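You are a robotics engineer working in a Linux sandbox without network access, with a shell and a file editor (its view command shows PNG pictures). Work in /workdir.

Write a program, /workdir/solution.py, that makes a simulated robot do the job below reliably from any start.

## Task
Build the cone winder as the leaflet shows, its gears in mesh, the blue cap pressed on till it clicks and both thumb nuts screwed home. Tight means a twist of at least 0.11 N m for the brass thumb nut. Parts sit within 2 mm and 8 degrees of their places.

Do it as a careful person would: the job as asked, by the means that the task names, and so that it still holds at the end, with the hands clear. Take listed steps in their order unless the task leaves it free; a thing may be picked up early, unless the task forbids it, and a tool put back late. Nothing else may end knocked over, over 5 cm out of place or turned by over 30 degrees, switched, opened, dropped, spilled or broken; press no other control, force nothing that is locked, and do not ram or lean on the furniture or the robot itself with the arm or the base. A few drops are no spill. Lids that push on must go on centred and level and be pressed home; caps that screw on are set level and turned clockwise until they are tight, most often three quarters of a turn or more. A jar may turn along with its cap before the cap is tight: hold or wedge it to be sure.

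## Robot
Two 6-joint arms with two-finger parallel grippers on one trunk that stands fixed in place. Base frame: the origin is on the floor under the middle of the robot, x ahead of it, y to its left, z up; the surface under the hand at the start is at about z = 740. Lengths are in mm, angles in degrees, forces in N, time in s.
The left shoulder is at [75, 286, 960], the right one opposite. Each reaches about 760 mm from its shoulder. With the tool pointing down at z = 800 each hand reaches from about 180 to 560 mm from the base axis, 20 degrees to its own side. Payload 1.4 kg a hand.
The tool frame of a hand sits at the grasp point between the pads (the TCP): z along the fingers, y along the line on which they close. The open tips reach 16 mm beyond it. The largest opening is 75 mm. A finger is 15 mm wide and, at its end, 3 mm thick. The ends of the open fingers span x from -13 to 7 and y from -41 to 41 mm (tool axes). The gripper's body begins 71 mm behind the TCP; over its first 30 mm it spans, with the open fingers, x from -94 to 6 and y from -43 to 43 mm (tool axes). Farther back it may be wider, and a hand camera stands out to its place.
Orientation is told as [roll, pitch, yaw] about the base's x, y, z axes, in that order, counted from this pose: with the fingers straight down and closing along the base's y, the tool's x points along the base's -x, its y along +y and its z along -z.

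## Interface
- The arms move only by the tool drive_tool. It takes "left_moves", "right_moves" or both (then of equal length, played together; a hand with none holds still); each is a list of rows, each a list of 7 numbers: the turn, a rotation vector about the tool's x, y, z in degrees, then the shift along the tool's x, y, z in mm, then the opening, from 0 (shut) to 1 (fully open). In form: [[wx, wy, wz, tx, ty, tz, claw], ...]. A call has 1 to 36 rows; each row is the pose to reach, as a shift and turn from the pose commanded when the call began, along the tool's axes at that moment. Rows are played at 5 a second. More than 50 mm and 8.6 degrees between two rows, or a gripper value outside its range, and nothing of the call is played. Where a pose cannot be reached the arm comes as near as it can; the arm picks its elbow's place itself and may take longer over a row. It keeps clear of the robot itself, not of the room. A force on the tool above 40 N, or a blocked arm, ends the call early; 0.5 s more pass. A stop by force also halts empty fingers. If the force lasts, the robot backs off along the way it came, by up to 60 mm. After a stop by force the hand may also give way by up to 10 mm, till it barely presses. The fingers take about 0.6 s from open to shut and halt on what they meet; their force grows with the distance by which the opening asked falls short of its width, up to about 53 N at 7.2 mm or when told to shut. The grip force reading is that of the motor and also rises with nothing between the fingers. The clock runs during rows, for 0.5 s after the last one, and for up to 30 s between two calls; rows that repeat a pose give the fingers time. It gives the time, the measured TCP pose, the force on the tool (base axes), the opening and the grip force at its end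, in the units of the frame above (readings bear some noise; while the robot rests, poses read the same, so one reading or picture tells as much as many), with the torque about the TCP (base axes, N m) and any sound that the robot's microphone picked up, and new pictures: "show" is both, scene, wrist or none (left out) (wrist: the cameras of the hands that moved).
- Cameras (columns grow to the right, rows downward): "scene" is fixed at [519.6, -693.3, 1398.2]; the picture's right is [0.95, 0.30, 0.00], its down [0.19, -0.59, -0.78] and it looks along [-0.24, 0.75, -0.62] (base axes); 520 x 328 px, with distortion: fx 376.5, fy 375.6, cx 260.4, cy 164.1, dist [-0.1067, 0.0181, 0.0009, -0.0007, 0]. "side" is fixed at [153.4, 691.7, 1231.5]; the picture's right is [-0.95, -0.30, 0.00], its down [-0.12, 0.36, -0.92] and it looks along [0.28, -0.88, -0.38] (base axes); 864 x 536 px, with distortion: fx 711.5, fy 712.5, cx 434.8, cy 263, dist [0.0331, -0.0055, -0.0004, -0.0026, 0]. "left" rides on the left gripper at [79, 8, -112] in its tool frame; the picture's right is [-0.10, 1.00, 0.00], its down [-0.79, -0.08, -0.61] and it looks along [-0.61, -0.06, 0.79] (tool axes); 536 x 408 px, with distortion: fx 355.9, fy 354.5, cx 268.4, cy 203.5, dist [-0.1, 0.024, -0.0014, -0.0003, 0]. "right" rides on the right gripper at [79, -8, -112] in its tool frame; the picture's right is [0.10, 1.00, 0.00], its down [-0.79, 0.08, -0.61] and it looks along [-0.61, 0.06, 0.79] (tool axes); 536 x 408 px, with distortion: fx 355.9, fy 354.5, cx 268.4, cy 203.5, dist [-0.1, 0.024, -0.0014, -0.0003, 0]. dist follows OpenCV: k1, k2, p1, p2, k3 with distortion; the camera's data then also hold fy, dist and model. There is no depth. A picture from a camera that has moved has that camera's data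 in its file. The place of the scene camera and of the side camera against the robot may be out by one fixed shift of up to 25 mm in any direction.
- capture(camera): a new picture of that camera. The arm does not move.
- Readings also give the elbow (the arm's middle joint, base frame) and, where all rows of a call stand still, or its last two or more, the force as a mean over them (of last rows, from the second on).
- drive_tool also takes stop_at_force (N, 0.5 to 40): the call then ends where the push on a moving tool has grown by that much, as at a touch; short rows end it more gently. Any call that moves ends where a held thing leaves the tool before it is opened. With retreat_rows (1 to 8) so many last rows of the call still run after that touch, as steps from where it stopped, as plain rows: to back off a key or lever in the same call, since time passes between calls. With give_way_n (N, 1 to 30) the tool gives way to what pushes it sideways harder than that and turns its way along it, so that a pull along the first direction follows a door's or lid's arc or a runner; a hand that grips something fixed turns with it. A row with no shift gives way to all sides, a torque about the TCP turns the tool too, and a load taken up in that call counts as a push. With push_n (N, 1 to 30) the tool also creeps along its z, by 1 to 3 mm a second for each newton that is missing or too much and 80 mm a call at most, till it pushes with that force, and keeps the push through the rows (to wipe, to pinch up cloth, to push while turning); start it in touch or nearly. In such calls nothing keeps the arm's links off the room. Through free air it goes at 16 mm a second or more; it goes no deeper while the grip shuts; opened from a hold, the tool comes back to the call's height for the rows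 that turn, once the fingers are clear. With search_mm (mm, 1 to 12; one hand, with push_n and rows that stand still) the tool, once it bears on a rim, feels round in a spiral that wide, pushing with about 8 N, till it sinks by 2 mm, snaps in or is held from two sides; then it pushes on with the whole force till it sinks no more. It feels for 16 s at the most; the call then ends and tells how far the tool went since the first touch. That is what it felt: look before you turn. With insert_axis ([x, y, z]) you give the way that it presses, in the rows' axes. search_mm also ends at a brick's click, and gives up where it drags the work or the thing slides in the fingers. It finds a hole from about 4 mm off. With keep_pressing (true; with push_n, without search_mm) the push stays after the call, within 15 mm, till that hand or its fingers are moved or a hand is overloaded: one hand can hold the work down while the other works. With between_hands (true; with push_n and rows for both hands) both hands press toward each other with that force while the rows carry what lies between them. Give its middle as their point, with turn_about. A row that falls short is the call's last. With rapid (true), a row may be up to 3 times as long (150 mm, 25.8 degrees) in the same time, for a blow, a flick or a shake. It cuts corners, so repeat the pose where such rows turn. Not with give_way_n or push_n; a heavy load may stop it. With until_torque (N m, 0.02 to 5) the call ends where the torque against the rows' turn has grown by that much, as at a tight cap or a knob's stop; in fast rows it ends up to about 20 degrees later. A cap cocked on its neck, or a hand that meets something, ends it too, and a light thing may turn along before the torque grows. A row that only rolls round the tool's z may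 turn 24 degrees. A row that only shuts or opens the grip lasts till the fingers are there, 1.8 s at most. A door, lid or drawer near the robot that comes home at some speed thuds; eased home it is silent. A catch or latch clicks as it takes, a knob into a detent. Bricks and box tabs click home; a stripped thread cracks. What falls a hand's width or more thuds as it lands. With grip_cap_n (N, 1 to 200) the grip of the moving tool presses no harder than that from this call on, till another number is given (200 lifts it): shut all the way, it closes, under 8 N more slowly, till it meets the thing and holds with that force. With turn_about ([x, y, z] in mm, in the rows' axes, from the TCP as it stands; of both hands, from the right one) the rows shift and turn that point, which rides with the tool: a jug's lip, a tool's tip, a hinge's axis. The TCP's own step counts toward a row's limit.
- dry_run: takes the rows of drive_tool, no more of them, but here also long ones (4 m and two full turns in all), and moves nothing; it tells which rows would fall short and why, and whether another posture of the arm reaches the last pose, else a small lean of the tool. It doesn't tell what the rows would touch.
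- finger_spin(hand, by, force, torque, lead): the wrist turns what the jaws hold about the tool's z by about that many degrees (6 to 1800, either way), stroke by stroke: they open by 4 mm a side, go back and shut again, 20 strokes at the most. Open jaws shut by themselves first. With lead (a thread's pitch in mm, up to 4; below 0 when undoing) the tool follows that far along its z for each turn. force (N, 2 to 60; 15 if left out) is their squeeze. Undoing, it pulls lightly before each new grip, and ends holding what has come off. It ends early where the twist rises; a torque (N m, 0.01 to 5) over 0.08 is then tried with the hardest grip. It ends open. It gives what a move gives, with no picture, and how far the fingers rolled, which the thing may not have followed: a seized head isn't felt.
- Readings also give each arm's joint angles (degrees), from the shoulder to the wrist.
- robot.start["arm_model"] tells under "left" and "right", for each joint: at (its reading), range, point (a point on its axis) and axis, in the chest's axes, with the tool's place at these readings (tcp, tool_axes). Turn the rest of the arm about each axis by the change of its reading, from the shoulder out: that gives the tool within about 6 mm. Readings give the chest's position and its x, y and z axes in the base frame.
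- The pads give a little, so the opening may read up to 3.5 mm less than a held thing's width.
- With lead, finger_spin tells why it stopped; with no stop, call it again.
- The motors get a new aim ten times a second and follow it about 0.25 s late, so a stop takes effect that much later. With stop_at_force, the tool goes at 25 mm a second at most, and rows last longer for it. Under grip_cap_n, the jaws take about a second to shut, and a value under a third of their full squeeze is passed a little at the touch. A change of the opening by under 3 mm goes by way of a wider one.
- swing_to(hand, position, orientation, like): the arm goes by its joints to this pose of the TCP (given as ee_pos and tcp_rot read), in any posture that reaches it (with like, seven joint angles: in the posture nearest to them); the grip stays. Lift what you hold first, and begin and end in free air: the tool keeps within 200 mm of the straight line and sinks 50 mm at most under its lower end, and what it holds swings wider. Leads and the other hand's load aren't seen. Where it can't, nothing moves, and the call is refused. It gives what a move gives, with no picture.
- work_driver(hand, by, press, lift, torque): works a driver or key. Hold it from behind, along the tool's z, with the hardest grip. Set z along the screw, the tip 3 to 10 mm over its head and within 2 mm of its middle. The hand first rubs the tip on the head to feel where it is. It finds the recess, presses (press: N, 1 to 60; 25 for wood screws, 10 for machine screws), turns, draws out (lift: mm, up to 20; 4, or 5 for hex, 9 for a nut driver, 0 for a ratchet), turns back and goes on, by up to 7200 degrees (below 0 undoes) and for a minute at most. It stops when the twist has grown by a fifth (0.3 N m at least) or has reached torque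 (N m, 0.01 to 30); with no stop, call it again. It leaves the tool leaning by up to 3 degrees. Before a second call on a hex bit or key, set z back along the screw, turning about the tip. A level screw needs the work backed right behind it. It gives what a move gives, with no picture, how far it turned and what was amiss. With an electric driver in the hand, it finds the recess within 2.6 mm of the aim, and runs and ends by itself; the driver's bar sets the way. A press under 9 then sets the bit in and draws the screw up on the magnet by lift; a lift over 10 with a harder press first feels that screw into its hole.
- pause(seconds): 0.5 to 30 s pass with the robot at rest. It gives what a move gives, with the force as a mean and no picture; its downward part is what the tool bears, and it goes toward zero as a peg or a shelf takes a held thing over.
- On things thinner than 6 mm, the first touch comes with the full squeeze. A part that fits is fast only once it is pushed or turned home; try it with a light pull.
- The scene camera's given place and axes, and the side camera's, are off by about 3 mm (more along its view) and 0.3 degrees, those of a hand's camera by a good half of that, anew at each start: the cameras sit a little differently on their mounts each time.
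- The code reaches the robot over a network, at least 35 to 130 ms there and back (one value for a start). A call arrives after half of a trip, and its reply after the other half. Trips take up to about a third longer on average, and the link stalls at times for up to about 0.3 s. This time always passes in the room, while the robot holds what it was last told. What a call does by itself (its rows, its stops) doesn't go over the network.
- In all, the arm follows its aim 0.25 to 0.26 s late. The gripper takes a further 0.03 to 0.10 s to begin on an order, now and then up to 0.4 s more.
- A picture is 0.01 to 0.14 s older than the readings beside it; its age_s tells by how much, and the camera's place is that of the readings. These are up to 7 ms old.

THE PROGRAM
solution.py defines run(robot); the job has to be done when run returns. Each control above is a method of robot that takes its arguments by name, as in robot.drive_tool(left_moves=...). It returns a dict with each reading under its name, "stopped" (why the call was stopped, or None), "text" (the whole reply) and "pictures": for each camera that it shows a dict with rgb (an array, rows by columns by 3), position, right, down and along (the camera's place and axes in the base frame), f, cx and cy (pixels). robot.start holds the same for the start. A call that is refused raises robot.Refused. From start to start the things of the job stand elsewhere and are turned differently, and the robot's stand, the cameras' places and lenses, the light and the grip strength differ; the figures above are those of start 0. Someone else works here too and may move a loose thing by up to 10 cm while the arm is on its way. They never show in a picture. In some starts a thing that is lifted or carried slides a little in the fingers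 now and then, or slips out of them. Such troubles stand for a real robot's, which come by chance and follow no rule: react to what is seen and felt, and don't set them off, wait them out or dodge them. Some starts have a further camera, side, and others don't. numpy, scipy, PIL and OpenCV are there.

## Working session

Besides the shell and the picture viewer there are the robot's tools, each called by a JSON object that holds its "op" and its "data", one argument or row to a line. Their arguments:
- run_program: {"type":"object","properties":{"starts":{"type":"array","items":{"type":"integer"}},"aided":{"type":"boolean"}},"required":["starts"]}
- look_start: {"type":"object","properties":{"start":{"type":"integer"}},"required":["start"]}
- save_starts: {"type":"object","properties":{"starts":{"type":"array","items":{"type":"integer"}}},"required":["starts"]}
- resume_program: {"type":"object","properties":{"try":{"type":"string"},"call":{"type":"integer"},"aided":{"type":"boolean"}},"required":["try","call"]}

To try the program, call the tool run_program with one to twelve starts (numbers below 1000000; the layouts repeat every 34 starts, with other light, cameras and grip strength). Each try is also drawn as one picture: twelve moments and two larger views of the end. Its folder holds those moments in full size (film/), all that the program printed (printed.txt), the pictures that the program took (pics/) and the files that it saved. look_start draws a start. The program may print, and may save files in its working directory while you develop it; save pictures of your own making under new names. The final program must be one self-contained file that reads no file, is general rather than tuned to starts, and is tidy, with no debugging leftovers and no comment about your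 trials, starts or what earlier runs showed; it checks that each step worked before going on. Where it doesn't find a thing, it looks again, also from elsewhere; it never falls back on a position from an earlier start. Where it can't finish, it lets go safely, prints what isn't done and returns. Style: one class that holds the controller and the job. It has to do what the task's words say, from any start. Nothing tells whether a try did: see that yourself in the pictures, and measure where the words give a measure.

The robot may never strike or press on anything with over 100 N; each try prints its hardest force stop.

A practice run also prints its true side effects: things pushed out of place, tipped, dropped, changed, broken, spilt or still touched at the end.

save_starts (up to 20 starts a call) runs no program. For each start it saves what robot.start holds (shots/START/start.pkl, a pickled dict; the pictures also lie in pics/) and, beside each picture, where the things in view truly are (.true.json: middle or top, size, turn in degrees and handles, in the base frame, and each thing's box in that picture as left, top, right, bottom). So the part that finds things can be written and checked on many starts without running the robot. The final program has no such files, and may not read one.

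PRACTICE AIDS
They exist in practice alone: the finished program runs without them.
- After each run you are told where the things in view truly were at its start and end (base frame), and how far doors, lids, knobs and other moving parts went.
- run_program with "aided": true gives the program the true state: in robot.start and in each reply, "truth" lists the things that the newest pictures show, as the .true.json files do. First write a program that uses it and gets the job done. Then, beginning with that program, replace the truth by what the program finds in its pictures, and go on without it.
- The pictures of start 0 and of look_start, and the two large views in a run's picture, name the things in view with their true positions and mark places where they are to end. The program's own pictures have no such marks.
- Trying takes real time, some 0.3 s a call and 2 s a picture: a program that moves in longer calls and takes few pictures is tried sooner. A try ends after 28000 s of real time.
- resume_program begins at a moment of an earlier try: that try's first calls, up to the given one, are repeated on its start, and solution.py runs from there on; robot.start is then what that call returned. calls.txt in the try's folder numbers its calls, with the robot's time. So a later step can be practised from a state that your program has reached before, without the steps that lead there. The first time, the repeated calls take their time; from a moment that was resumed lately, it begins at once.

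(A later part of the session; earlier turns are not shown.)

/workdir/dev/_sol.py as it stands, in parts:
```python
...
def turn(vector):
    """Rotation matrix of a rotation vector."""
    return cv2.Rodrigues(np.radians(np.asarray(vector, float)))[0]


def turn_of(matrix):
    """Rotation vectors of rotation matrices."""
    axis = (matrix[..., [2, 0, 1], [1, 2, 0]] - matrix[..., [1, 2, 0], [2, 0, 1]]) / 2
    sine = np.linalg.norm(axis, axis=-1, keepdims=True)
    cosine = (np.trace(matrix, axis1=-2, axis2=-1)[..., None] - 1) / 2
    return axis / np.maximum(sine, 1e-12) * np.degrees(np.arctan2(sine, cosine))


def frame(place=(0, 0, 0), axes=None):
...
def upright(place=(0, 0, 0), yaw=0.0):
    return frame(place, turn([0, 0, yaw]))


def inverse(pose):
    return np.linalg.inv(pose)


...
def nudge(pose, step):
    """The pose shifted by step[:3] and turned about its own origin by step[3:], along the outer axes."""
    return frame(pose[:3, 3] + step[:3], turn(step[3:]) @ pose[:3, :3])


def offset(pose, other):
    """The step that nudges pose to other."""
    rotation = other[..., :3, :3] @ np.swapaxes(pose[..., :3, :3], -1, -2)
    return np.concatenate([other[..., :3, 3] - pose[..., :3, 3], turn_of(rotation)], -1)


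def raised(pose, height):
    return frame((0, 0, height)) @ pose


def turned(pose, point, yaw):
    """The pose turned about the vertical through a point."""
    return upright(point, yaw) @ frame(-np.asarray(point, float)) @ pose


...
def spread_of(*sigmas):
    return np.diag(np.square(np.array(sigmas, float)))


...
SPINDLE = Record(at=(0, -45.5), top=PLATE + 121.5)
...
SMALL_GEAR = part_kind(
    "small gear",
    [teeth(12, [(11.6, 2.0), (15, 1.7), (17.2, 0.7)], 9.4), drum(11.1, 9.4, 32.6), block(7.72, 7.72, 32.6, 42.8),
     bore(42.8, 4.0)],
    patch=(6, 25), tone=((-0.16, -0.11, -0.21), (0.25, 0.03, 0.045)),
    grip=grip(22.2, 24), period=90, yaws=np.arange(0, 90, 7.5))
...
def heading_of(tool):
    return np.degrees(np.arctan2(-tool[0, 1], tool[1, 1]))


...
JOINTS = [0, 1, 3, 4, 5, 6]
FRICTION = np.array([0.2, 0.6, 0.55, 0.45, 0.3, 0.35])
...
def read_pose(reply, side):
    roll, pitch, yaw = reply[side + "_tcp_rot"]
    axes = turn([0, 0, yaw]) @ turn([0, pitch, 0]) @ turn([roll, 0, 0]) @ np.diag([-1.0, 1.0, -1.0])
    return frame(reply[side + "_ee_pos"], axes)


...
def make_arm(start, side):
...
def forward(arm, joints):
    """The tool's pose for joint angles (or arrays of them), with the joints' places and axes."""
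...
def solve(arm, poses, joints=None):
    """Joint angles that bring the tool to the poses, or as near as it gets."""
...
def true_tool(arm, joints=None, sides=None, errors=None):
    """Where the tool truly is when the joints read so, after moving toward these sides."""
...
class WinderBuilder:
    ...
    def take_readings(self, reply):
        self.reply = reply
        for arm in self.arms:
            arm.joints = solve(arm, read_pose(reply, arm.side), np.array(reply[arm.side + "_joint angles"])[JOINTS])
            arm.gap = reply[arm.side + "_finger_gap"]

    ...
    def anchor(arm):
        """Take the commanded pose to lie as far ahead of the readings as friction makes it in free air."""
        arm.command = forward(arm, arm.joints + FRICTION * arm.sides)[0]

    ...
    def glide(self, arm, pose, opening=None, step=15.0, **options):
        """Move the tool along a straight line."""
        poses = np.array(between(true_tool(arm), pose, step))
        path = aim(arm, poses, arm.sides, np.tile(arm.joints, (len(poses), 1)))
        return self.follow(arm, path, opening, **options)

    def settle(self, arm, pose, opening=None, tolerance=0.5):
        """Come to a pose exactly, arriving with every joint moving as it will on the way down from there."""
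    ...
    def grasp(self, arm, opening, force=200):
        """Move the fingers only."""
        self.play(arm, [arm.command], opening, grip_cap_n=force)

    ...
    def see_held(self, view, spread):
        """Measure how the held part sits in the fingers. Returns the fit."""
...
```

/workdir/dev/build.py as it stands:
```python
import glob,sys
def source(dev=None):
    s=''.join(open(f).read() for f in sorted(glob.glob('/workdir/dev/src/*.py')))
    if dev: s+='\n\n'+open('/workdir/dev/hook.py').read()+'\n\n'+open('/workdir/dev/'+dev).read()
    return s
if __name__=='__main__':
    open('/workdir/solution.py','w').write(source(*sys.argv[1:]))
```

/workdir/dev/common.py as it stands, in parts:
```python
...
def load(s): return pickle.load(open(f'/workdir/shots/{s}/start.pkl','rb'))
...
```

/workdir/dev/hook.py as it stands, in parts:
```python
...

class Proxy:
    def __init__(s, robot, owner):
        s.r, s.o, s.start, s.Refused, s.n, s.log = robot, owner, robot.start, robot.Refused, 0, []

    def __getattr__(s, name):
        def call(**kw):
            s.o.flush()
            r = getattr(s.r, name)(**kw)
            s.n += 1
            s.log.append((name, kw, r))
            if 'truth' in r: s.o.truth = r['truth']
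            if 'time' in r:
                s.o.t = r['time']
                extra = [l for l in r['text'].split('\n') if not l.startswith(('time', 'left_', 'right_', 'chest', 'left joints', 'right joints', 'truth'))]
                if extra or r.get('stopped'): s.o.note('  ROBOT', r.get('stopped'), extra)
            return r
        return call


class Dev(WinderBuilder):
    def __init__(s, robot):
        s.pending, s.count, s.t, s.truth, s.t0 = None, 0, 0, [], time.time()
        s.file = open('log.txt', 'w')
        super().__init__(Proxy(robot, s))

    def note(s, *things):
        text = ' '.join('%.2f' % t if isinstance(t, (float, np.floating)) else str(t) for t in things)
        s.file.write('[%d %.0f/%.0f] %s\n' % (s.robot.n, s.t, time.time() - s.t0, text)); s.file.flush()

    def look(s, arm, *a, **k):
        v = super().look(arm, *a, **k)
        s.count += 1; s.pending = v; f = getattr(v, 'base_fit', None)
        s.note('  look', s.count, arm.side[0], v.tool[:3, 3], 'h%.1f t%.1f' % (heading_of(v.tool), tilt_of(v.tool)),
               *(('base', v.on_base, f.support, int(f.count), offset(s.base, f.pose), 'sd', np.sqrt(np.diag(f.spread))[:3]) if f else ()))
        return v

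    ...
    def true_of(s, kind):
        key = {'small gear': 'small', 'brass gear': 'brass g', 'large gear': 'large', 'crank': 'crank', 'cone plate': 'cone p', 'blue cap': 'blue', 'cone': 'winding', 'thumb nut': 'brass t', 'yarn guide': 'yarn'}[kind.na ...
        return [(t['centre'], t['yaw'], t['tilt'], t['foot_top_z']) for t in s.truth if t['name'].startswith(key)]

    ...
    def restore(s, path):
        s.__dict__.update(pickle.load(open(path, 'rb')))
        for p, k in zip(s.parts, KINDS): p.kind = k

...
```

```bash
cd /workdir/runs/006_start0; cat log.txt | cut -c1-220 | head -150; ls
```

```text
[0 0/0] /workdir/runs/006_start0 True 2
[3 5/8]   look 1 r [ 392.  -120.7  949.9] h25.5 t-3.8 base True 0.74 130 [10.6 -2.8  3.3 -0.5 -1.6  0.7] sd [0.3 0.3 0.6]
[6 14/18]   look 2 l [375.   74.3 960.1] h-35.8 t-9.6 base True 0.81 141 [11.9 -8.5  1.2  0.1 -0.7  1. ] sd [0.3 0.3 0.6]
[8 38/50]   look 3 l [285.5 139.7 943.3] h-34.1 t-0.0 base True 0.81 18 [-0.4 -0.9  0.6 -0.1 -0.  -0. ] sd [0.6 0.4 0.8]
[11 48/64]   look 4 r [ 309.7 -211.5  939.6] h16.9 t5.0 base True 0.81 82 [ 0.  -2.  -1.8 -0.2  0.   0. ] sd [0.4 0.5 0.7]
[13 52/69]   look 5 r [ 416.8 -248.1  954.1] h6.9 t-5.4 base True 0.67 96 [-0.8 -2.8 -1.5 -0.2 -0.1  0. ] sd [0.2 0.4 0.5]
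[15 54/72]   look 6 r [265.6 -71.  942.7] h34.9 t0.4 base True 0.75 78 [ 1.   1.8  1.   0.3 -0.1 -0.1] sd [0.5 0.2 0.6]
[15 54/72] large gear [463.5 170.9 740.    0.    0.    5.5]
[15 54/72] blue cap [237.  103.1 740.    0.    0.    0. ]
[15 54/72] cone plate [ 279.4 -127.5  740.     0.     0.    31.6]
[15 54/72] brass gear [ 472.  -181.5  740.     0.     0.    15. ]
[15 54/72] crank [ 346.8  147.7  740.     0.     0.  -114.8]
[15 54/72] yarn guide [ 444.3 -275.6  740.     0.     0.    54.5]
[15 54/72] small gear [ 403.9 -177.3  740.     0.     0.    10.3]
[15 54/72] cone [ 347.2 -233.9  740.     0.     0.     0. ]
[15 54/72] thumb nut [267.8  38.9 740.    0.    0.   -0. ]
[15 54/72] thumb nut [367.9  93.6 740.    0.    0.    0. ]
[15 54/72] [458.7 -19.  740. ]
[15 54/72] CHECKPOINT survey
[15 54/73] plan right 30.00 0.00 0.00 1.80
[17 59/78]   look 7 r [ 400.6 -173.9  828.8] h0.5 t-29.9 base True 0.60 89 [-1.6 -0.3  0.9  0.1 -0.   0. ] sd [0.4 0.3 0.3]
[23 68/86]   look 8 r [ 398.2 -176.2  781.8] h0.1 t-30.0 base True 0.63 71 [-0.8  0.5 -0.  -0.  -0.1  0. ] sd [0.5 0.3 0.2]
[23 68/86] at grip 0.62 [ 1.3 -1.3 -0.9 -0.1 -0.  -0.1]
[26 72/91]   look 9 r [ 395.  -177.7  796.8] h-0.6 t-28.8 base True 0.64 82 [ 1.1 -0.3  0.5  0.  -0.  -0.1] sd [0.4 0.3 0.2]
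[26 72/91] held 21.60 0.35 [-0.1  1.   0.1 -0.3  0.5  0.7]
[28 74/95]   look 10 r [339.6 -62.3 927.8] h0.1 t-29.5 base True 0.77 146 [ 1.2 -1.1  0.3 -0.  -0.  -0.1] sd [0.3 0.1 0.3]
[28 74/95] 0.35 [344.5 -62.6 885.7   0.    1.   11.8] [([353.0, -69.0, 908.0], -79.0, 0, [886.0, 929.0])]
[33 81/106]   look 11 r [453.  -63.4 928.1] h0.0 t-30.5 base True 0.69 39 [-0.9 -1.  -0.7 -0.   0.2 -0. ] sd [0.3 0.2 0.5]
[33 81/106] 0.33 [458.6 -63.3 886.    0.6   1.5  12.6] [([467.0, -71.0, 908.0], -79.0, 1, [886.0, 930.0])]
[33 81/106] CHECKPOINT hover
[33 81/106] TRIAL 0 0
[37 90/116] settled in 4 foot [-2.  -0.   4.  -0.1  0.2] F [0.4, -0.2, -0.5] gap 21.60
[38 91/118] down 8 foot [-1.5  0.5 -4.2 -0.2  0.1] F [0.3, 0.1, 0.4] gap 21.70
[39 92/120] down 16 foot [ -0.8   0.1 -10.9  -0.   -0. ] F [1.9, 1.4, 0.4] gap 21.70
[40 92/121]   look 12 r [450.9 -64.  903.9] h-0.2 t-32.1 base True 0.65 46 [-1.   0.8  0.2  0.1  0.1  0.1] sd [0.4 0.2 0.7]
[40 92/121] [([465.0, -72.0, 885.0], -79.0, 1, [863.0, 907.0])]
[41 94/123] up foot [-1.6 -1.2 11.8 -0.2  0.1] F [-1.5, -1.1, -3.4] gap 21.70
[42 94/124]   look 13 r [450.1 -64.8 927.4] h-0.3 t-31.9 base True 0.72 41 [-0.4 -0.   0.1  0.1  0.   0. ] sd [0.3 0.2 0.4]
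[42 94/124] slid [ 0.4  0.   0.5 -0.4  1.4  0.5]
[42 94/124] TRIAL 1.20 0
[46 102/133] settled in 4 foot [ 2.2  0.1  3.3 -0.2 -0.1] F [1.3, -0.4, 0.1] gap 21.70
[47 104/135] down 8 foot [ 7.2  2.8  0.6  0.1 -1.4] F [-2.4, -1.2, 1.5] gap 20.60
[48 106/137] down 16 foot [ 9.7  4.  -0.4  0.3 -2.1] F [0.7, 1.1, 3.8] gap 20.60
[49 106/139]   look 14 r [458.1 -60.5 915.2] h0.7 t-35.7 base True 0.70 24 [-0.5  0.4 -0.7  0.2  0.1 -0.1] sd [0.9 0.5 1.3]
[49 106/139] [([472.0, -68.0, 896.0], -68.0, 8, [872.0, 921.0])]
[50 107/141] up foot [-0.2 -0.3 10.2 -0.3  0.3] F [-2.1, -1.0, -2.3] gap 20.60
[51 107/142]   look 15 r [450.4 -64.  926.7] h0.5 t-33.2 base True 0.70 32 [-0.1  0.1  0.1  0.1  0.   0. ] sd [0.3 0.2 0.5]
[51 107/142] slid [0. 0. 0. 0. 0. 0.]
[51 107/142] TRIAL -1.20 0
[55 115/153] settled in 4 foot [-0.4 -0.4  4.7 -0.1  0. ] F [-0.3, -2.3, 0.7] gap 20.60
[56 116/156] down 8 foot [ 3.2  2.4  1.2  0.4 -1. ] F [-1.5, -0.8, 1.5] gap 20.60
[57 118/157] down 16 foot [ 7.5  3.4  0.3  0.5 -2.2] F [0.6, 1.1, 4.9] gap 20.60
[58 118/158]   look 16 r [455.6 -60.3 915.9] h-0.1 t-35.7 base True 0.68 25 [-0.3  0.3 -0.9  0.3  0.1  0. ] sd [0.9 0.5 1.3]
[58 118/158] [([470.0, -68.0, 897.0], -69.0, 8, [872.0, 921.0])]
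[59 120/160] up foot [-2.2 -0.4 10.7 -0.4  0.1] F [-2.4, -1.4, -3.0] gap 20.60
[60 120/162]   look 17 r [447.7 -64.1 925.7] h-0.1 t-33.4 base True 0.71 36 [ 0.  -0.3 -0.   0.   0.  -0. ] sd [0.3 0.2 0.4]
[60 120/162] slid [0. 0. 0. 0. 0. 0.]
[60 120/162] TRIAL 0 1.20
[64 127/171] settled in 4 foot [-0.3  1.7  6.1  0.1  0.3] F [0.6, 0.3, 0.0] gap 20.60
[65 128/173] down 8 foot [ 4.7  3.3  0.6  0.2 -1.2] F [1.1, -0.5, 1.3] gap 20.60
[66 130/175] down 16 foot [ 9.2  5.  -0.2  0.4 -2.6] F [-0.6, 1.0, 4.3] gap 20.60
[67 130/176]   look 18 r [457.4 -59.3 915.5] h-0.7 t-36.0 base True 0.68 22 [-0.5  0.1 -1.1  0.2  0.1  0.1] sd [1.  0.5 1.3]
[67 130/176] [([471.0, -67.0, 897.0], -69.0, 7, [872.0, 921.0])]
[68 132/177] up foot [-1.   1.6  8.9 -0.3 -0.1] F [0.5, 0.5, -1.9] gap 20.60
[69 132/178]   look 19 r [449.  -62.5 923.6] h-0.5 t-33.6 base True 0.69 36 [-0.1  0.3  0.2  0.1 -0.  -0. ] sd [0.3 0.2 0.4]
[69 132/179] slid [-0.  -0.  -0.2  0.2  0.5  0.8]
[69 132/179] TRIAL 0 -1.20
[73 139/189] settled in 4 foot [ 1.6 -0.3  6.4  0.2 -0.4] F [0.7, 0.3, -0.6] gap 20.60
[74 141/191] down 8 foot [ 2.8 -0.5  0.6  0.1 -0.6] F [0.9, -0.6, 1.7] gap 20.60
[75 142/194] down 16 foot [ 4.8 -0.5 -8.6 -0.1 -1.1] F [1.2, 0.8, 2.1] gap 20.60
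[76 142/195]   look 20 r [454.  -63.9 907.3] h-0.4 t-35.0 base True 0.68 40 [-0.3  0.1 -1.   0.2  0.   0.1] sd [0.7 0.3 1.1]
[76 142/195] [([468.0, -72.0, 888.0], -69.0, 8, [863.0, 913.0])]
[77 144/197] up foot [-1.3 -2.6  8.5 -0.5  0.5] F [-0.3, -0.3, -2.3] gap 20.60
[78 144/198]   look 21 r [448.3 -65.8 923.7] h-0.2 t-33.6 base True 0.69 37 [ 0.2 -0.5  0.  -0.  -0.  -0. ] sd [0.3 0.2 0.4]
[78 144/198] slid [ 0.   0.  -0.1  0.2  1.   1.8]
[78 144/198] TRIAL 2.40 0
[81 149/206] settled in 3 foot [ 2.1  0.   3.7 -0.1  0.2] F [0.1, 0.2, 0.4] gap 20.60
[82 151/207] down 8 foot [ 5.3  0.6 -1.5  0.1 -1. ] F [0.6, 0.3, 0.3] gap 20.60
[83 152/210] down 16 foot [ 5.   0.1 -9.2 -0.1 -0.9] F [-0.4, 0.6, 0.1] gap 20.60
[84 152/211]   look 22 r [453.3 -63.9 906.4] h-0.4 t-35.8 base True 0.69 40 [-0.3  0.3 -0.6  0.2  0.1  0.1] sd [0.9 0.4 1.2]
[84 152/211] [([467.0, -72.0, 887.0], -69.0, 8, [863.0, 912.0])]
[85 154/213] up foot [ 0.4 -0.8  9.7 -0.2 -0. ] F [0.7, 0.0, -2.1] gap 20.60
[86 154/214]   look 23 r [449.2 -64.7 924.7] h-0.1 t-34.9 base True 0.68 28 [ 0.1 -0.   0.2  0.  -0.   0. ] sd [0.4 0.2 0.4]
[86 154/214] slid [ 0.3  0.  -0.1  0.6  0.9  1. ]
[86 154/214] TRIAL -2.40 0
[90 161/225] settled in 4 foot [-1.8 -0.6  5.4 -0.1 -0.1] F [-0.1, 0.8, 0.3] gap 20.60
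[91 162/227] down 8 foot [-0.   1.9  0.5  0.2 -0.7] F [0.4, -0.3, 1.2] gap 20.60
[92 164/229] down 16 foot [ 4.5  4.3 -0.4  0.5 -2. ] F [0.2, 0.7, 4.2] gap 20.60
[93 164/230]   look 24 r [451.4 -59.9 915.4] h-0.3 t-37.9 base True 0.70 23 [-0.9  0.4 -1.5  0.1  0.2  0.1] sd [0.9 0.5 1.3]
[93 164/230] [([466.0, -68.0, 897.0], -69.0, 6, [873.0, 921.0])]
[94 165/231] up foot [-3.3 -1.2 10.3 -0.3  0.2] F [-1.3, -2.5, -3.2] gap 20.60
[95 165/232]   look 25 r [445. -63. 927.] h-0.1 t-35.7 base True 0.71 29 [ 0.5 -0.4  0.2  0.  -0.  -0. ] sd [0.4 0.2 0.4]
[95 165/232] slid [ 0.1 -0.2 -0.1 -0.3  2.2  1.9]
[95 165/232] TRIAL 0 2.40
[99 173/243] settled in 4 foot [ 0.6  2.1  4.2 -0.  -0. ] F [1.1, 0.6, 0.3] gap 20.60
[100 174/245] down 8 foot [ 1.9  3.2  0.   0.3 -0.8] F [-1.5, -1.1, 1.0] gap 20.60
[101 176/247] down 16 foot [ 6.9  5.6 -0.6  0.6 -2.3] F [0.9, 0.0, 3.2] gap 20.60
[102 176/248]   look 26 r [451.7 -58.8 913.5] h-0.4 t-40.1 base False 0.67 12 [-1.3  0.4 -1.2  0.   0.1  0.1] sd [1.1 0.7 1.5]
[102 176/248] [([468.0, -67.0, 897.0], -69.0, 3, [874.0, 920.0])]
[103 177/249] up foot [-1.3  1.2  8.8 -0.3  0.1] F [-0.3, -0.6, -2.8] gap 20.60
[104 177/250]   look 27 r [444.9 -62.3 923.6] h-0.7 t-38.1 base True 0.69 22 [-0.3  0.1  0.   0.   0.   0. ] sd [0.4 0.2 0.5]
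[104 177/250] slid [-0.1 -0.  -0.1 -0.5  1.1  0.7]
[104 177/250] TRIAL 0 -2.40
[108 184/262] settled in 4 foot [ 0.2 -3.4  5.2 -0.2 -0. ] F [0.3, 0.8, -0.9] gap 20.60
[109 186/264] down 8 foot [ 2.1 -0.1  0.1  0.3 -0.6] F [0.9, -0.3, 0.5] gap 20.60
[110 187/265] down 16 foot [ 6.9  2.6 -0.7  0.7 -2. ] F [-0.3, -0.3, 2.9] gap 20.60
[111 187/266]   look 28 r [451.  -62.1 913.6] h-0.2 t-40.9 base False 0.63 10 [-0.6 -0.1  0.   0.  -0.   0. ] sd [1.3 0.8 3.1]
[111 187/266] [([467.0, -70.0, 897.0], -69.0, 2, [874.0, 920.0])]
[112 188/268] up foot [-1.7 -1.8  7.6 -0.2  0.2] F [0.6, 0.0, -2.9] gap 20.60
[113 188/270]   look 29 r [444.2 -66.  922.3] h-0.0 t-39.0 base True 0.69 20 [-0.6  0.5 -0.1  0.   0.   0. ] sd [0.4 0.2 0.5]
[113 188/270] slid [-0.1 -0.  -0.  -0.2  0.2  0.3]
calls.txt
ck_hover.pkl
ck_survey.pkl
film
film.png
log.pkl
log.txt
pics
printed.txt
solution.py
v001.jpg
v002.jpg
v003.jpg
v004.jpg
v005.jpg
v006.jpg
v007.jpg
v008.jpg
v009.jpg
v010.jpg
v011.jpg
v012.jpg
v013.jpg
v014.jpg
v015.jpg
v016.jpg
v017.jpg
v018.jpg
v019.jpg
v020.jpg
v021.jpg
v022.jpg
v023.jpg
v024.jpg
v025.jpg
v026.jpg
v027.jpg
v028.jpg
v029.jpg
```

View /workdir/runs/006_start0/v011.jpg

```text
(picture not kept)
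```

View /workdir/start0/pics/000_scene.png

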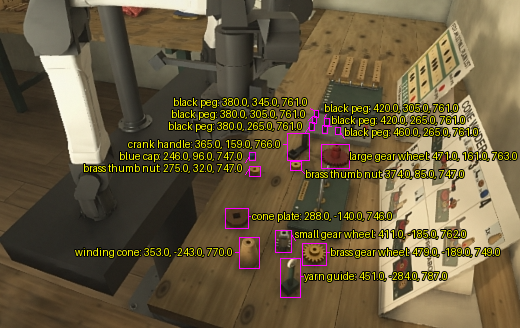

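```bash
cd /workdir/runs/006_start0; python -c "
import cv2,numpy as np
ims=[cv2.imread('v%03d.jpg'%k)[330:816,380:700] for k in (11,12,14,15,20)]
cv2.imwrite('/workdir/view/t.png',np.hstack(ims))"; cat calls.txt | sed -n 30,42p | cut -c1-200; cat printed.txt
```

```text
30 77.5 s drive_tool
31 79.3 s drive_tool
32 81.1 s drive_tool
33 81.2 s capture
34 83.7 s drive_tool
35 85.5 s drive_tool
36 87.8 s drive_tool
37 89.6 s drive_tool
38 91.0 s drive_tool
39 92.4 s drive_tool
40 92.5 s capture
41 94.0 s drive_tool
42 94.1 s capture
```

View /workdir/view/t.png

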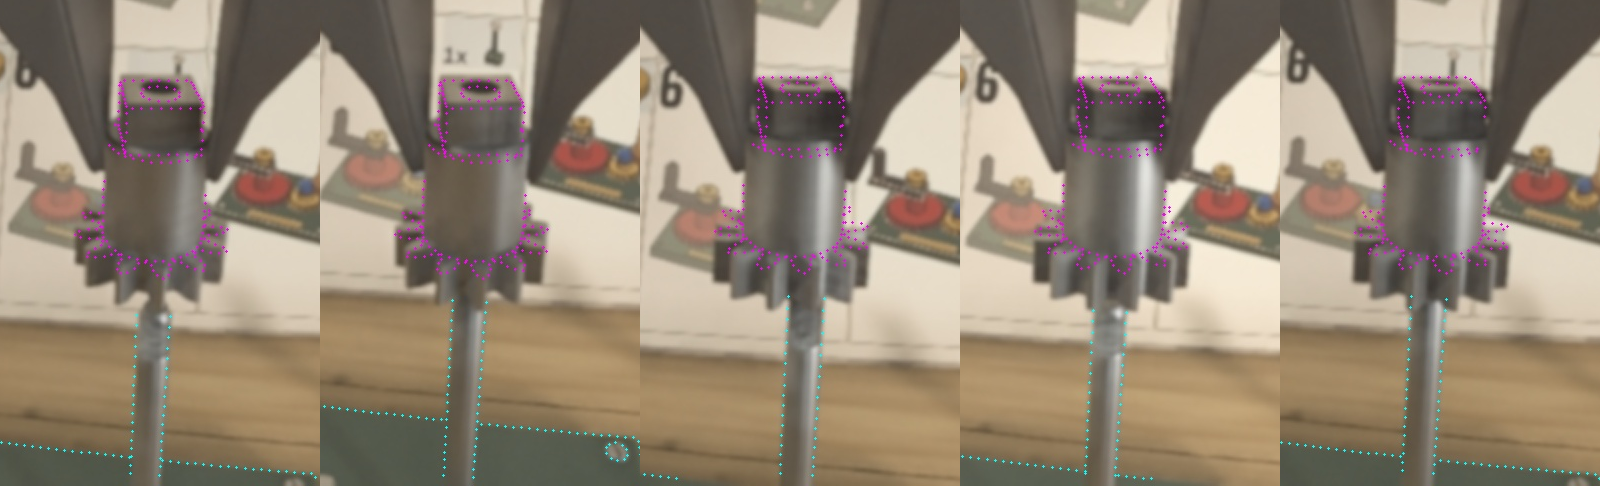

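```bash
cd /workdir/dev; cat > lag2.py <<'E'
from lib import *
import sys
start,log=pickle.load(open(sys.argv[1]+'/log.pkl','rb'))
ck=pickle.load(open('/workdir/runs/006_start0/ck_hover.pkl','rb'))
arm=make_arm(start,'right'); cmd=read_pose(start,'right'); q=arm.joints
for n,(name,kw,r) in enumerate(log):
    if name!='drive_tool' or 'right_moves' not in kw: continue
    rows=kw['right_moves']; c0=cmd
    qs=[]
    for row in rows:
        cmd=c0@frame(row[3:6],turn(row[:3])); qs.append(solve(arm,cmd,qs[-1] if qs else q))
    q=solve(arm,read_pose(r,'right'),np.array(r['right_joint angles'])[JOINTS])
    if 17<n<62: print(n+1,len(rows),'cmd-read',qs[-1]-q,'lastmove',qs[-1]-qs[max(len(qs)-6,0)], 'q',q if n%10==0 else '')
E
python lag2.py /workdir/runs/006_start0
```

```text
19 6 cmd-read [ 0.38  0.79  0.18 -0.25  0.62  0.56] lastmove [ 0.87  2.24  1.67 -2.35  0.8   1.3 ] q 
20 6 cmd-read [ 0.56  0.33  0.7  -0.37  0.58  0.73] lastmove [ 0.99  2.2   1.69 -2.33  1.19  1.3 ] q 
21 6 cmd-read [ 0.47  0.54  0.29 -0.11  0.57  0.69] lastmove [ 1.    2.22  0.81 -2.35  1.2   1.3 ] q [ 22.63  16.64 130.13   2.9  102.01  18.96]
22 4 cmd-read [ 0.11  0.68  0.1  -0.03  0.45  0.43] lastmove [-0.14  3.71  0.97 -4.64 -0.03 -0.08] q 
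24 1 cmd-read [ 0.25  0.23  0.2  -0.02  0.16  0.23] lastmove [0. 0. 0. 0. 0. 0.] q 
25 3 cmd-read [ 0.21 -1.14 -0.46 -0.04  0.39  0.19] lastmove [ 0.   -2.34 -1.24  3.21  0.   -0.  ] q 
27 7 cmd-read [ 0.04 -0.97 -0.67  0.09  0.77  0.27] lastmove [ 18.38  -9.06 -17.83  29.92   7.74  16.77] q 
29 5 cmd-read [-0.13  0.3  -1.11  0.38 -0.01 -0.  ] lastmove [-11.43  17.13 -22.54   1.13  -4.04 -11.41] q 
30 6 cmd-read [ 0.29  0.25 -0.08 -0.42  0.61  0.37] lastmove [ 0.99  1.79  2.17 -2.17  1.19  1.3 ] q 
31 6 cmd-read [ 0.25 -0.13  0.28 -0.89  0.69  0.47] lastmove [ 0.98  1.81  2.14 -2.16  1.21  1.29] q [ 34.36  25.88  86.05  40.23 107.5   29.67]
32 6 cmd-read [ 0.37  0.   -0.   -0.63  0.99  0.57] lastmove [ 0.99  1.85  2.08 -2.14  1.21  1.29] q 
34 6 cmd-read [ 0.26  0.04  0.03 -0.69  0.36  0.32] lastmove [ 0.62  1.83  0.94 -1.24  0.6   1.29] q 
35 6 cmd-read [ 0.37  0.07  0.7  -1.1   0.76  0.53] lastmove [ 1.    1.82  2.05 -2.14  1.22  1.29] q 
36 6 cmd-read [ 0.34 -0.12  0.52 -0.8   0.56  0.19] lastmove [ 0.98  1.86  1.8  -2.14  0.89  1.28] q 
37 6 cmd-read [ 0.24  0.11  0.25 -0.88  0.67  0.34] lastmove [ 0.99  1.82  2.06 -2.16  1.21  1.29] q 
38 4 cmd-read [ 0.    0.15  0.18 -1.08  0.44  0.1 ] lastmove [-0.    0.29  0.97 -1.26 -0.   -0.  ] q 
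39 4 cmd-read [ 0.04  0.32  0.19 -1.07  0.53  0.13] lastmove [-0.    0.33  0.92 -1.25 -0.   -0.  ] q 
41 4 cmd-read [-0.01 -0.92 -1.03 -0.21  0.25 -0.3 ] lastmove [-0.37 -0.64 -3.15  3.75 -0.34 -0.64] q [ 34.48  24.06  89.    37.75 108.87  29.94]
43 6 cmd-read [ 0.26  0.37 -0.28 -0.43  0.55  0.29] lastmove [ 0.99  1.83  0.92 -1.25  1.03  1.29] q 
44 6 cmd-read [ 0.23  0.52 -0.06 -0.79  0.53  0.06] lastmove [ 0.99  1.64  2.05 -2.15  1.21  1.28] q 
45 6 cmd-read [ 0.3   0.53 -0.05 -0.91  0.96  0.68] lastmove [ 0.98  1.82  2.03 -2.15  1.21  1.28] q 
46 6 cmd-read [ 0.16  0.16  0.31 -1.1   0.4   0.15] lastmove [ 0.97  1.87  1.96 -2.12  0.85  0.59] q 
47 4 cmd-read [ 0.07  0.27  0.65 -0.08 -0.44  0.1 ] lastmove [-0.    1.13  0.92 -1.25  0.   -0.  ] q 
48 4 cmd-read [-0.01  0.84  1.16 -0.27 -0.54  0.3 ] lastmove [-0.    0.36  0.9  -1.25 -0.   -0.  ] q 
50 3 cmd-read [-0.14 -1.09 -0.94 -0.17 -0.03  0.5 ] lastmove [-0.15 -0.3  -2.05  3.89 -0.55  1.18] q 
52 6 cmd-read [ 0.22  0.2   0.27 -1.14  0.52  0.2 ] lastmove [ 0.99  1.83  0.92 -1.25  1.22  1.03] q 
53 6 cmd-read [ 0.3   0.06  0.06 -0.8   0.51  0.14] lastmove [ 0.99  1.85  1.99 -2.14  1.22  1.28] q 
54 6 cmd-read [ 0.16  0.23 -0.07 -0.68  0.38  0.11] lastmove [ 0.99  1.82  2.03 -2.15  1.22  1.28] q 
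55 6 cmd-read [ 0.25  0.13  0.24 -0.89  0.38  0.22] lastmove [ 0.99  1.81  2.04 -2.16  1.22  1.28] q 
56 4 cmd-read [ 0.24  0.36  0.69 -0.44  0.23  0.31] lastmove [-0.    0.32  0.95 -1.26 -0.   -0.  ] q 
57 4 cmd-read [ 0.22  0.83  1.22 -0.36 -0.24  0.29] lastmove [-0.    0.36  0.9  -1.25 -0.   -0.  ] q 
59 3 cmd-read [ 0.07 -1.17 -0.89 -0.12 -0.37  0.09] lastmove [-0.19 -0.3  -1.97  3.76 -0.92  0.07] q 
61 6 cmd-read [ 0.27  0.63 -0.13 -0.93  0.54  0.45] lastmove [ 0.99  1.5   2.03 -1.53  1.22  1.29] q [ 35.13  22.8   92.98  33.3  109.04  29.57]
62 6 cmd-read [ 0.28  0.5   0.01 -0.85  0.69  0.5 ] lastmove [ 0.99  0.94  2.01 -2.15  1.21  1.23] q 
```

```bash
cd /workdir/dev; cat > x2.py <<'E'
def experiment(w):
    w.restore('/workdir/runs/006_start0/ck_hover.pkl'); arm = w.arms[0]
    w.grasp(arm, 0, 200); w.note('gap', arm.gap, w.reply['right_grip_force'])
    def tool_for(h, dx=0, dy=0):
        p = w.base @ upright((SPINDLE.at[0] + dx, SPINDLE.at[1] + dy, h))
        t = p @ inverse(arm.held.pose)
        return turned(t, p[:3, 3], - heading_of(t))
    def state(tag):
        r = w.reply; w.note(tag, 'foot', offset(w.base @ upright((*SPINDLE.at, SPINDLE.top)), true_tool(arm) @ arm.held.pose)[:5], 'F', r[arm.side + '_force'], 'gap', arm.gap)
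    for dx, dy in ((2.5, 0), (-2.5, 0), (0, 2.5), (0, -2.5), (-2, 2), (2, 2)):
        w.note('TRIAL', dx, dy)
        w.settle(arm, tool_for(SPINDLE.top + 4, dx, dy), tolerance=1.5); state('settled')
        down = (true_tool(arm)[:3, :3].T @ [0, 0, -1]).tolist()
        w.take_readings(w.robot.drive_tool(right_moves=[[0] * 7] * 3, push_n=4, search_mm=5, insert_axis=down)); state('searched')
        w.anchor(arm)
        v = w.look(arm, True); w.note(w.true_of(SMALL_GEAR))
        w.glide(arm, raised(true_tool(arm), SPINDLE.top + 740 + 14 - (true_tool(arm) @ arm.held.pose)[2, 3]), step=6); state('up'); w.anchor(arm)
        v = w.look(arm); old = arm.held.pose; f = w.see_held(v, spread_of(.7, .7, .7, 1, 3, 3)); w.note('slid', f.support, offset(v.tool @ old, v.tool @ arm.held.pose), w.true_of(SMALL_GEAR))
E
python build.py x2.py
```

```text
(no output)
```

{"op": "resume_program", "data": {
  "try": "006_start0",
  "call": 33,
  "aided": true
}}

```text
start 0: the program crashed; ended at 81 s after 0 calls; force stops 0; side effects: winder pinion is still touched; picture: runs/007_start0/film.png
truly, at the start (base frame, mm): large gear wheel middle [471.0, 161.0, 763.0], turned -103.0 degrees; brass gear wheel middle [479.0, -189.0, 749.0], turned -75.0 degrees; small gear wheel middle [411.0, -185.0, 762.0], turned -79.0 degrees; crank handle middle [365.0, 159.0, 766.0], turned -115.0 degrees; cone plate middle [288.0, -140.0, 746.0], turned -59.0 degrees; winding cone middle [353.0, -243.0, 770.0], turned -81.0 degrees; yarn guide middle [451.0, -284.0, 787.0], turned -124.0 degrees; brass thumb nut middle [374.0, 85.0, 747.0], turned -90.0 degrees; brass thumb nut middle [275.0, 32.0, 747.0], turned -57.0 degrees; blue cap middle [246.0, 96.0, 747.0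], turned -71.0 degrees; black peg middle [380.0, 265.0, 761.0], turned -90.0 degrees; black peg middle [420.0, 265.0, 761.0], turned -90.0 degrees; black peg middle [380.0, 305.0, 761.0], turned -90.0 degrees; black peg middle [460.0, 265.0, 761.0], turned -90.0 degrees; black peg middle [420.0, 305.0, 761.0], turned -90.0 degrees; black peg middle [380.0, 345.0, 761.0], turned -90.0 degrees
truly, at the end (base frame, mm): large gear wheel middle [471.0, 161.0, 763.0], turned -103.0 degrees; brass gear wheel middle [479.0, -189.0, 749.0], turned -75.0 degrees; small gear wheel middle [467.0, -71.0, 908.0], turned -79.0 degrees; crank handle middle [365.0, 159.0, 766.0], turned -115.0 degrees; cone plate middle [288.0, -140.0, 746.0], turned -59.0 degrees; winding cone middle [353.0, -243.0, 770.0], turned -81.0 degrees; yarn guide middle [451.0, -284.0, 787.0], turned -124.0 degrees; brass thumb nut middle [374.0, 85.0, 747.0], turned -90.0 degrees; brass thumb nut middle [275.0, 32.0, 747.0], turned -57.0 degrees; blue cap middle [246.0, 96.0, 747.0], turned -71.0 degrees; black peg middle [380.0, 345.0, 761.0], turned -90.0 degrees; black peg middle [380.0, 305.0, 761.0], turned -90.0 degrees; black peg middle [420.0, 345.0, 761.0], turned -90.0 degrees; black peg middle [380.0, 265.0, 761.0], turned -90.0 degrees; black peg middle [420.0, 305.0, 761.0], turned -90.0 degrees; leaflet middle [705.0, -81.0, 873.0], turned -86.0 degrees
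Traceback (most recent call last):
  File "solution.py", line 1188, in run
    w = Dev(robot)
  File "solution.py", line 1141, in __init__
    super().__init__(Proxy(robot, s))
    ~~~~~~~~~~~~~~~~^^^^^^^^^^^^^^^^^
  File "solution.py", line 751, in __init__
    self.arms = [make_arm(robot.start, side) for side in ("right", "left")]
                 ~~~~~~~~^^^^^^^^^^^^^^^^^^^
  File "solution.py", line 639, in make_arm
    mount = inverse(reading) @ camera_pose(start["pictures"][side])
                                           ~~~~~~~~~~~~~~~~~^^^^^^
KeyError: 'left'
```

```bash
cd /workdir/dev; python - <<'E'
s=open('hook.py').read()
s=s.replace("""        super().__init__(Proxy(robot, s))
""","""        if RESUME:
            s.robot = Proxy(robot, s); s.restore('/workdir/runs/%s/ck_%s.pkl' % RESUME); s.reply = robot.start
        else:
            super().__init__(Proxy(robot, s))
""").replace("class Proxy:","RESUME = None\n\n\nclass Proxy:")
open('hook.py','w').write(s)
s=open('x2.py').read()
s=s.replace("def experiment(w):\n    w.restore('/workdir/runs/006_start0/ck_hover.pkl'); ","RESUME = ('006_start0', 'hover')\ndef experiment(w):\n    ")
open('x2.py','w').write(s)
E
python build.py x2.py
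```

```text
(no output)
```

{"op": "resume_program", "data": {
  "try": "006_start0",
  "call": 33,
  "aided": true
}}

```text
start 0: the program ran to its end; ended at 220 s after 41 calls; force stops 0; side effects: winder pinion is still touched; picture: runs/008_start0/film.png
truly, at the start (base frame, mm): large gear wheel middle [471.0, 161.0, 763.0], turned -103.0 degrees; brass gear wheel middle [479.0, -189.0, 749.0], turned -75.0 degrees; small gear wheel middle [411.0, -185.0, 762.0], turned -79.0 degrees; crank handle middle [365.0, 159.0, 766.0], turned -115.0 degrees; cone plate middle [288.0, -140.0, 746.0], turned -59.0 degrees; winding cone middle [353.0, -243.0, 770.0], turned -81.0 degrees; yarn guide middle [451.0, -284.0, 787.0], turned -124.0 degrees; brass thumb nut middle [374.0, 85.0, 747.0], turned -90.0 degrees; brass thumb nut middle [275.0, 32.0, 747.0], turned -57.0 degrees; blue cap middle [246.0, 96.0, 747.0], turned -71.0 degrees; black peg middle [380.0, 265.0, 761.0], turned -90.0 degrees; black peg middle [420.0, 265.0, 761.0], turned -90.0 degrees; black peg middle [380.0, 305.0, 761.0], turned -90.0 degrees; black peg middle [460.0, 265.0, 761.0], turned -90.0 degrees; black peg middle [420.0, 305.0, 761.0], turned -90.0 degrees; black peg middle [380.0, 345.0, 761.0], turned -90.0 degrees
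truly, at the end (base frame, mm): large gear wheel middle [471.0, 161.0, 763.0], turned -103.0 degrees; brass gear wheel middle [479.0, -189.0, 749.0], turned -75.0 degrees; small gear wheel middle [458.0, -76.0, 906.0], turned -72.0 degrees; crank handle middle [365.0, 159.0, 766.0], turned -115.0 degrees; cone plate middle [288.0, -140.0, 746.0], turned -59.0 degrees; winding cone middle [353.0, -243.0, 770.0], turned -81.0 degrees; yarn guide middle [451.0, -284.0, 787.0], turned -124.0 degrees; brass thumb nut middle [374.0, 85.0, 747.0], turned -90.0 degrees; brass thumb nut middle [275.0, 32.0, 747.0], turned -57.0 degrees; blue cap middle [246.0, 96.0, 747.0], turned -71.0 degrees; black peg middle [380.0, 345.0, 761.0], turned -90.0 degrees; black peg middle [380.0, 305.0, 761.0], turned -90.0 degrees; black peg middle [420.0, 345.0, 761.0], turned -90.0 degrees; black peg middle [380.0, 265.0, 761.0], turned -90.0 degrees; black peg middle [420.0, 305.0, 761.0], turned -90.0 degrees; black peg middle [460.0, 345.0, 761.0], turned -90.0 degrees
```

```bash
cd /workdir/runs; cut -c1-330 $(ls -d 0* | tail -1)/log.txt
```

```text
[1 82/2] gap 21.10 52.40
[1 82/2] TRIAL 2.50 0
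[5 90/11] settled foot [ 1.4 -0.2  4.2 -0.1  0.1] F [0.9, -0.5, -0.4] gap 21.10
[6 107/33]   ROBOT stopped in row 3 (right hand): it sank and bears again, or is held from two sides; the commanded pose is now the measured one ['the right tool went since the first touch: [-5.1, -4.3, -14.6]', 'stopped in row 3 (right hand): it sank and bears again, or is held from two sides; the commanded pose is now the meas
[6 107/33] searched foot [  4.8  -0.8 -13.    3.4  -6.4] F [-1.7, -0.4, 1.2] gap 20.30
[7 107/35]   look 12 r [449.8 -68.9 902.8] h-0.5 t-38.0 base True 0.65 36 [ 2.   0.5 -1.6 -0.1  0.1 -0.4] sd [1.1 0.4 1.3]
[7 107/35] [([466.0, -73.0, 883.0], -71.0, 5, [859.0, 907.0])]
[8 108/37] up foot [ 0.1 -4.7 10.8  2.8 -5.1] F [-0.5, -0.5, -3.3] gap 20.30
[9 108/38]   look 13 r [448.1 -71.1 925.5] h-0.9 t-36.7 base False 0.53 10 [ 0.5  0.3  0.3  0.  -0.1 -0. ] sd [0.5 0.3 0.6]
[9 108/38] slid 0.30 [0. 0. 0. 0. 0. 0.] [([462.0, -76.0, 906.0], -71.0, 6, [882.0, 931.0])]
[9 108/38] TRIAL -2.50 0
[11 112/42] settled foot [-3.1  0.1  5.1  0.3  0.1] F [-0.8, -1.1, -0.1] gap 20.30
[12 128/61]   ROBOT stopped in row 3 (right hand): it sank and bears again, or is held from two sides; the commanded pose is now the measured one ['the right tool went since the first touch: [-0.7, -4.5, -15.3]', 'stopped in row 3 (right hand): it sank and bears again, or is held from two sides; the commanded pose is now the mea
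[12 128/61] searched foot [  4.6  -1.4 -13.3   3.2  -6.6] F [-0.2, -0.2, 1.3] gap 20.30
[13 128/62]   look 14 r [448.4 -68.9 903.4] h0.0 t-38.4 base True 0.67 36 [ 2.5  0.6 -2.1  0.   0.3 -0.3] sd [1.  0.4 1.2]
[13 128/62] [([466.0, -73.0, 883.0], -71.0, 4, [859.0, 907.0])]
[14 129/65] up foot [-0.6 -5.7 11.6  2.5 -5.3] F [-0.6, 1.1, -3.7] gap 20.30
[15 129/66]   look 15 r [447.  -71.6 926.6] h-0.4 t-36.9 base False 0.52 11 [ 0.5  0.4  0.4  0.  -0.1 -0. ] sd [0.5 0.3 0.6]
[15 129/66] slid 0.31 [0.2 0.4 0.  1.  2.1 2.5] [([461.0, -77.0, 907.0], -71.0, 5, [884.0, 931.0])]
[15 129/66] TRIAL 0 2.50
[18 135/72] settled foot [0.1 2.4 4.7 0.1 0. ] F [0.4, 0.0, 0.7] gap 20.30
[19 155/97]   ROBOT stopped in row 3 (right hand): it sank and bears again, or is held from two sides; the commanded pose is now the measured one ['the right tool went since the first touch: [-3.9, -6.4, -41.3]', 'stopped in row 3 (right hand): it sank and bears again, or is held from two sides; the commanded pose is now the mea
[19 155/97] searched foot [  4.7  -0.4 -39.6   2.8  -7.5] F [-0.4, -0.6, 0.8] gap 20.00
[20 155/99]   look 16 r [451.3 -68.2 873.3] h0.5 t-40.9 base True 0.64 53 [-0.6  0.3  0.5 -0.5 -0.3 -0.9] sd [0.4 0.1 0.5]
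[20 155/99] [([465.0, -73.0, 856.0], -71.0, 1, [834.0, 879.0])]
[21 157/103] up foot [ 0.7 -4.1 10.2  2.  -6.1] F [0.1, -1.2, -2.7] gap 20.00
[22 157/104]   look 17 r [445.8 -69.8 924.3] h-0.5 t-40.0 base False 0.45 5 [ 0.1  0.5  0.   0.  -0.  -0. ] sd [0.8 0.3 0.8]
[22 157/104] slid 0.34 [-0.   0.1 -0.2 -0.4  3.2  1.3] [([461.0, -75.0, 906.0], -71.0, 2, [883.0, 928.0])]
[22 157/104] TRIAL 0 -2.50
[25 163/111] settled foot [ 0.8 -1.5  5.5  0.1 -0.2] F [0.8, 0.0, -0.4] gap 20.00
[26 175/129]   ROBOT stopped in row 3 (right hand): it sank and bears again, or is held from two sides; the commanded pose is now the measured one ['the right tool went since the first touch: [-0.6, -0.1, -5.2]', 'stopped in row 3 (right hand): it sank and bears again, or is held from two sides; the commanded pose is now the mea
[26 175/129] searched foot [  4.6  -2.3 -19.5  -0.1  -1.4] F [0.2, 0.5, 0.1] gap 20.00
[27 175/130]   look 18 r [448.3 -66.1 896.7] h-0.0 t-39.0 base True 0.64 42 [ 2.6  0.1 -1.7 -0.   0.1 -0.4] sd [0.8 0.3 1. ]
[27 175/130] [([466.0, -72.0, 877.0], -70.0, 3, [854.0, 900.0])]
[28 177/133] up foot [-0.4 -4.1 11.4 -0.3  0. ] F [0.1, -1.8, -2.6] gap 20.00
[29 177/134]   look 19 r [446.9 -66.5 926. ] h-0.4 t-37.6 base True 0.68 20 [ 0.2 -0.9  0.3  0.  -0.   0. ] sd [0.4 0.3 0.5]
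[29 177/134] slid 0.42 [-0.1  0.1 -0.1 -0.1  4.  -0. ] [([462.0, -75.0, 907.0], -70.0, 4, [884.0, 930.0])]
[29 177/134] TRIAL -2 2
[31 181/140] settled foot [-1.9  2.4  3.4  0.  -0.1] F [0.0, -0.8, -1.3] gap 20.00
[32 197/165]   ROBOT stopped in row 3 (right hand): it sank and bears again, or is held from two sides; the commanded pose is now the measured one ['the right tool went since the first touch: [-2.0, -7.0, -12.4]', 'stopped in row 3 (right hand): it sank and bears again, or is held from two sides; the commanded pose is now the me
[32 197/165] searched foot [  5.   -0.  -11.2   2.9  -6.5] F [-1.5, -0.4, 1.3] gap 20.00
[33 197/167]   look 20 r [445.  -66.9 901.3] h-0.7 t-47.5 base False 0.41 7 [ 0.2 -0.1 -0.  -0.   0.  -0. ] sd [1.2 0.7 3.1]
[33 197/167] [([463.0, -73.0, 885.0], -71.0, 7, [862.0, 909.0])]
[34 199/170] up foot [-0.8 -4.3  9.6  2.2 -5.1] F [0.5, -0.1, -3.3] gap 20.00
[35 199/171]   look 21 r [440.4 -70.3 922.1] h-0.7 t-46.2 base False 0.66 8 [-0.  -0.9 -0.  -0.   0.  -0. ] sd [0.8 0.3 0.7]
[35 199/171] slid 0.42 [-0.1 -0.1  0.1 -0.1 -0.  -0.3] [([458.0, -77.0, 905.0], -71.0, 5, [882.0, 929.0])]
[35 199/171] TRIAL 2 2
[37 202/176] settled foot [ 1.   1.4  3.6 -0.1 -0. ] F [1.0, 0.3, 0.4] gap 20.00
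[38 218/195]   ROBOT stopped in row 3 (right hand): it sank and bears again, or is held from two sides; the commanded pose is now the measured one ['the right tool went since the first touch: [-4.2, -5.1, -12.6]', 'stopped in row 3 (right hand): it sank and bears again, or is held from two sides; the commanded pose is now the me
[38 218/195] searched foot [  4.4   0.3 -11.1   1.5  -6. ] F [-0.5, -0.6, 0.2] gap 20.00
[39 218/197]   look 22 r [444.9 -65.1 901.4] h-1.6 t-47.2 base False 0.62 10 [-1.2  0.   0.   0.2 -0.1 -0. ] sd [1.2 0.7 3.1]
[39 218/197] [([463.0, -73.0, 885.0], -72.0, 6, [861.0, 909.0])]
[40 220/200] up foot [-1.6 -4.2  9.5  0.7 -4.7] F [0.4, -0.5, -2.4] gap 20.00
[41 220/201]   look 23 r [440.3 -69.1 922.6] h-1.7 t-45.9 base False 0.64 7 [-0.  -0.8 -0.  -0.   0.  -0. ] sd [0.8 0.3 0.7]
[41 220/201] slid 0.41 [-0.1 -0.2 -0.  -0.2  0.3  0.1] [([458.0, -76.0, 905.0], -72.0, 5, [882.0, 929.0])]
```

```bash
cd /workdir/dev; cat > x3.py <<'E'
RESUME = ('006_start0', 'hover')
np.set_printoptions(precision=2)
def experiment(w):
    arm = w.arms[0]; rng = np.random.default_rng(1)
    home = raised(true_tool(arm), 15)
    def cmdq(): return solve(arm, arm.command, arm.joints)
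    def go(qs):
        back = inverse(arm.command); poses = forward(arm, np.array(qs))[0]
        rows = [[*turn_of(s[:3, :3]).tolist(), *s[:3, 3].tolist(), 0.] for s in (back @ p for p in poses)]
        w.take_readings(w.robot.drive_tool(right_moves=rows)); arm.command = poses[-1]
    def rep(tag, goal): w.note(tag, 'xyz', offset(forward(arm, goal)[0], forward(arm, arm.joints)[0])[:3], 'q', arm.joints - goal, 'lag', cmdq() - arm.joints)
    w.glide(arm, home)
    q0 = arm.joints
    # staircase
    for k in [1] * 8 + [-1] * 12:
        go([cmdq() + .2 * k]); rep('stair', q0)
    for t in range(4):
        goal = solve(arm, nudge(forward(arm, q0)[0], np.r_[rng.uniform(-3, 3, 3), 0, 0, 0]), q0); c = goal.copy()
        for it in range(3):
            go([c + FRICTION * a * s for a, s in zip(np.repeat(np.linspace(1.8, .7, 6), 2), [1, 1, -1, -1] * 3)] + [c]); rep('dither %d' % it, goal)
            c = c + goal - arm.joints
    for t in range(4):
        goal = solve(arm, nudge(forward(arm, q0)[0], np.r_[rng.uniform(-3, 3, 3), 0, 0, 0]), q0); s = np.array([1, 1, 1, -1, 1, 1])
        go([goal - s * (FRICTION + 1.)] * 2 + [goal + s * (FRICTION - a) for a in (1.2, 1., .8, .65, .5)]); rep('creep', goal)
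        for it in range(3):
            c = cmdq(); d = s * np.maximum(s * (goal - arm.joints), 0) * (.7 if it == 0 else 1)
            go([c + d * a for a in (.5, 1)]); rep('  more', goal)
E
python build.py x3.py
```

```text
(no output)
```

{"op": "resume_program", "data": {
  "try": "006_start0",
  "call": 33
}}

```text
start 0: the program ran to its end; ended at 169 s after 49 calls; force stops 0; side effects: winder pinion is still touched; picture: runs/009_start0/film.png
truly, at the start (base frame, mm): large gear wheel middle [471.0, 161.0, 763.0], turned -103.0 degrees; brass gear wheel middle [479.0, -189.0, 749.0], turned -75.0 degrees; small gear wheel middle [411.0, -185.0, 762.0], turned -79.0 degrees; crank handle middle [365.0, 159.0, 766.0], turned -115.0 degrees; cone plate middle [288.0, -140.0, 746.0], turned -59.0 degrees; winding cone middle [353.0, -243.0, 770.0], turned -81.0 degrees; yarn guide middle [451.0, -284.0, 787.0], turned -124.0 degrees; brass thumb nut middle [374.0, 85.0, 747.0], turned -90.0 degrees; brass thumb nut middle [275.0, 32.0, 747.0], turned -57.0 degrees; blue cap middle [246.0, 96.0, 747.0], turned -71.0 degrees; black peg middle [380.0, 265.0, 761.0], turned -90.0 degrees; black peg middle [420.0, 265.0, 761.0], turned -90.0 degrees; black peg middle [380.0, 305.0, 761.0], turned -90.0 degrees; black peg middle [460.0, 265.0, 761.0], turned -90.0 degrees; black peg middle [420.0, 305.0, 761.0], turned -90.0 degrees; black peg middle [380.0, 345.0, 761.0], turned -90.0 degrees
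truly, at the end (base frame, mm): large gear wheel middle [471.0, 161.0, 763.0], turned -103.0 degrees; brass gear wheel middle [479.0, -189.0, 749.0], turned -75.0 degrees; small gear wheel middle [465.0, -72.0, 926.0], turned -79.0 degrees; crank handle middle [365.0, 159.0, 766.0], turned -115.0 degrees; cone plate middle [288.0, -140.0, 746.0], turned -59.0 degrees; winding cone middle [353.0, -243.0, 770.0], turned -81.0 degrees; yarn guide middle [451.0, -284.0, 787.0], turned -124.0 degrees; brass thumb nut middle [374.0, 85.0, 747.0], turned -90.0 degrees; brass thumb nut middle [275.0, 32.0, 747.0], turned -57.0 degrees; blue cap middle [246.0, 96.0, 747.0], turned -71.0 degrees; black peg middle [380.0, 345.0, 761.0], turned -90.0 degrees; black peg middle [380.0, 305.0, 761.0], turned -90.0 degrees; black peg middle [420.0, 345.0, 761.0], turned -90.0 degrees; black peg middle [380.0, 265.0, 761.0], turned -90.0 degrees; black peg middle [420.0, 305.0, 761.0], turned -90.0 degrees; black peg middle [460.0, 345.0, 761.0], turned -90.0 degrees
```

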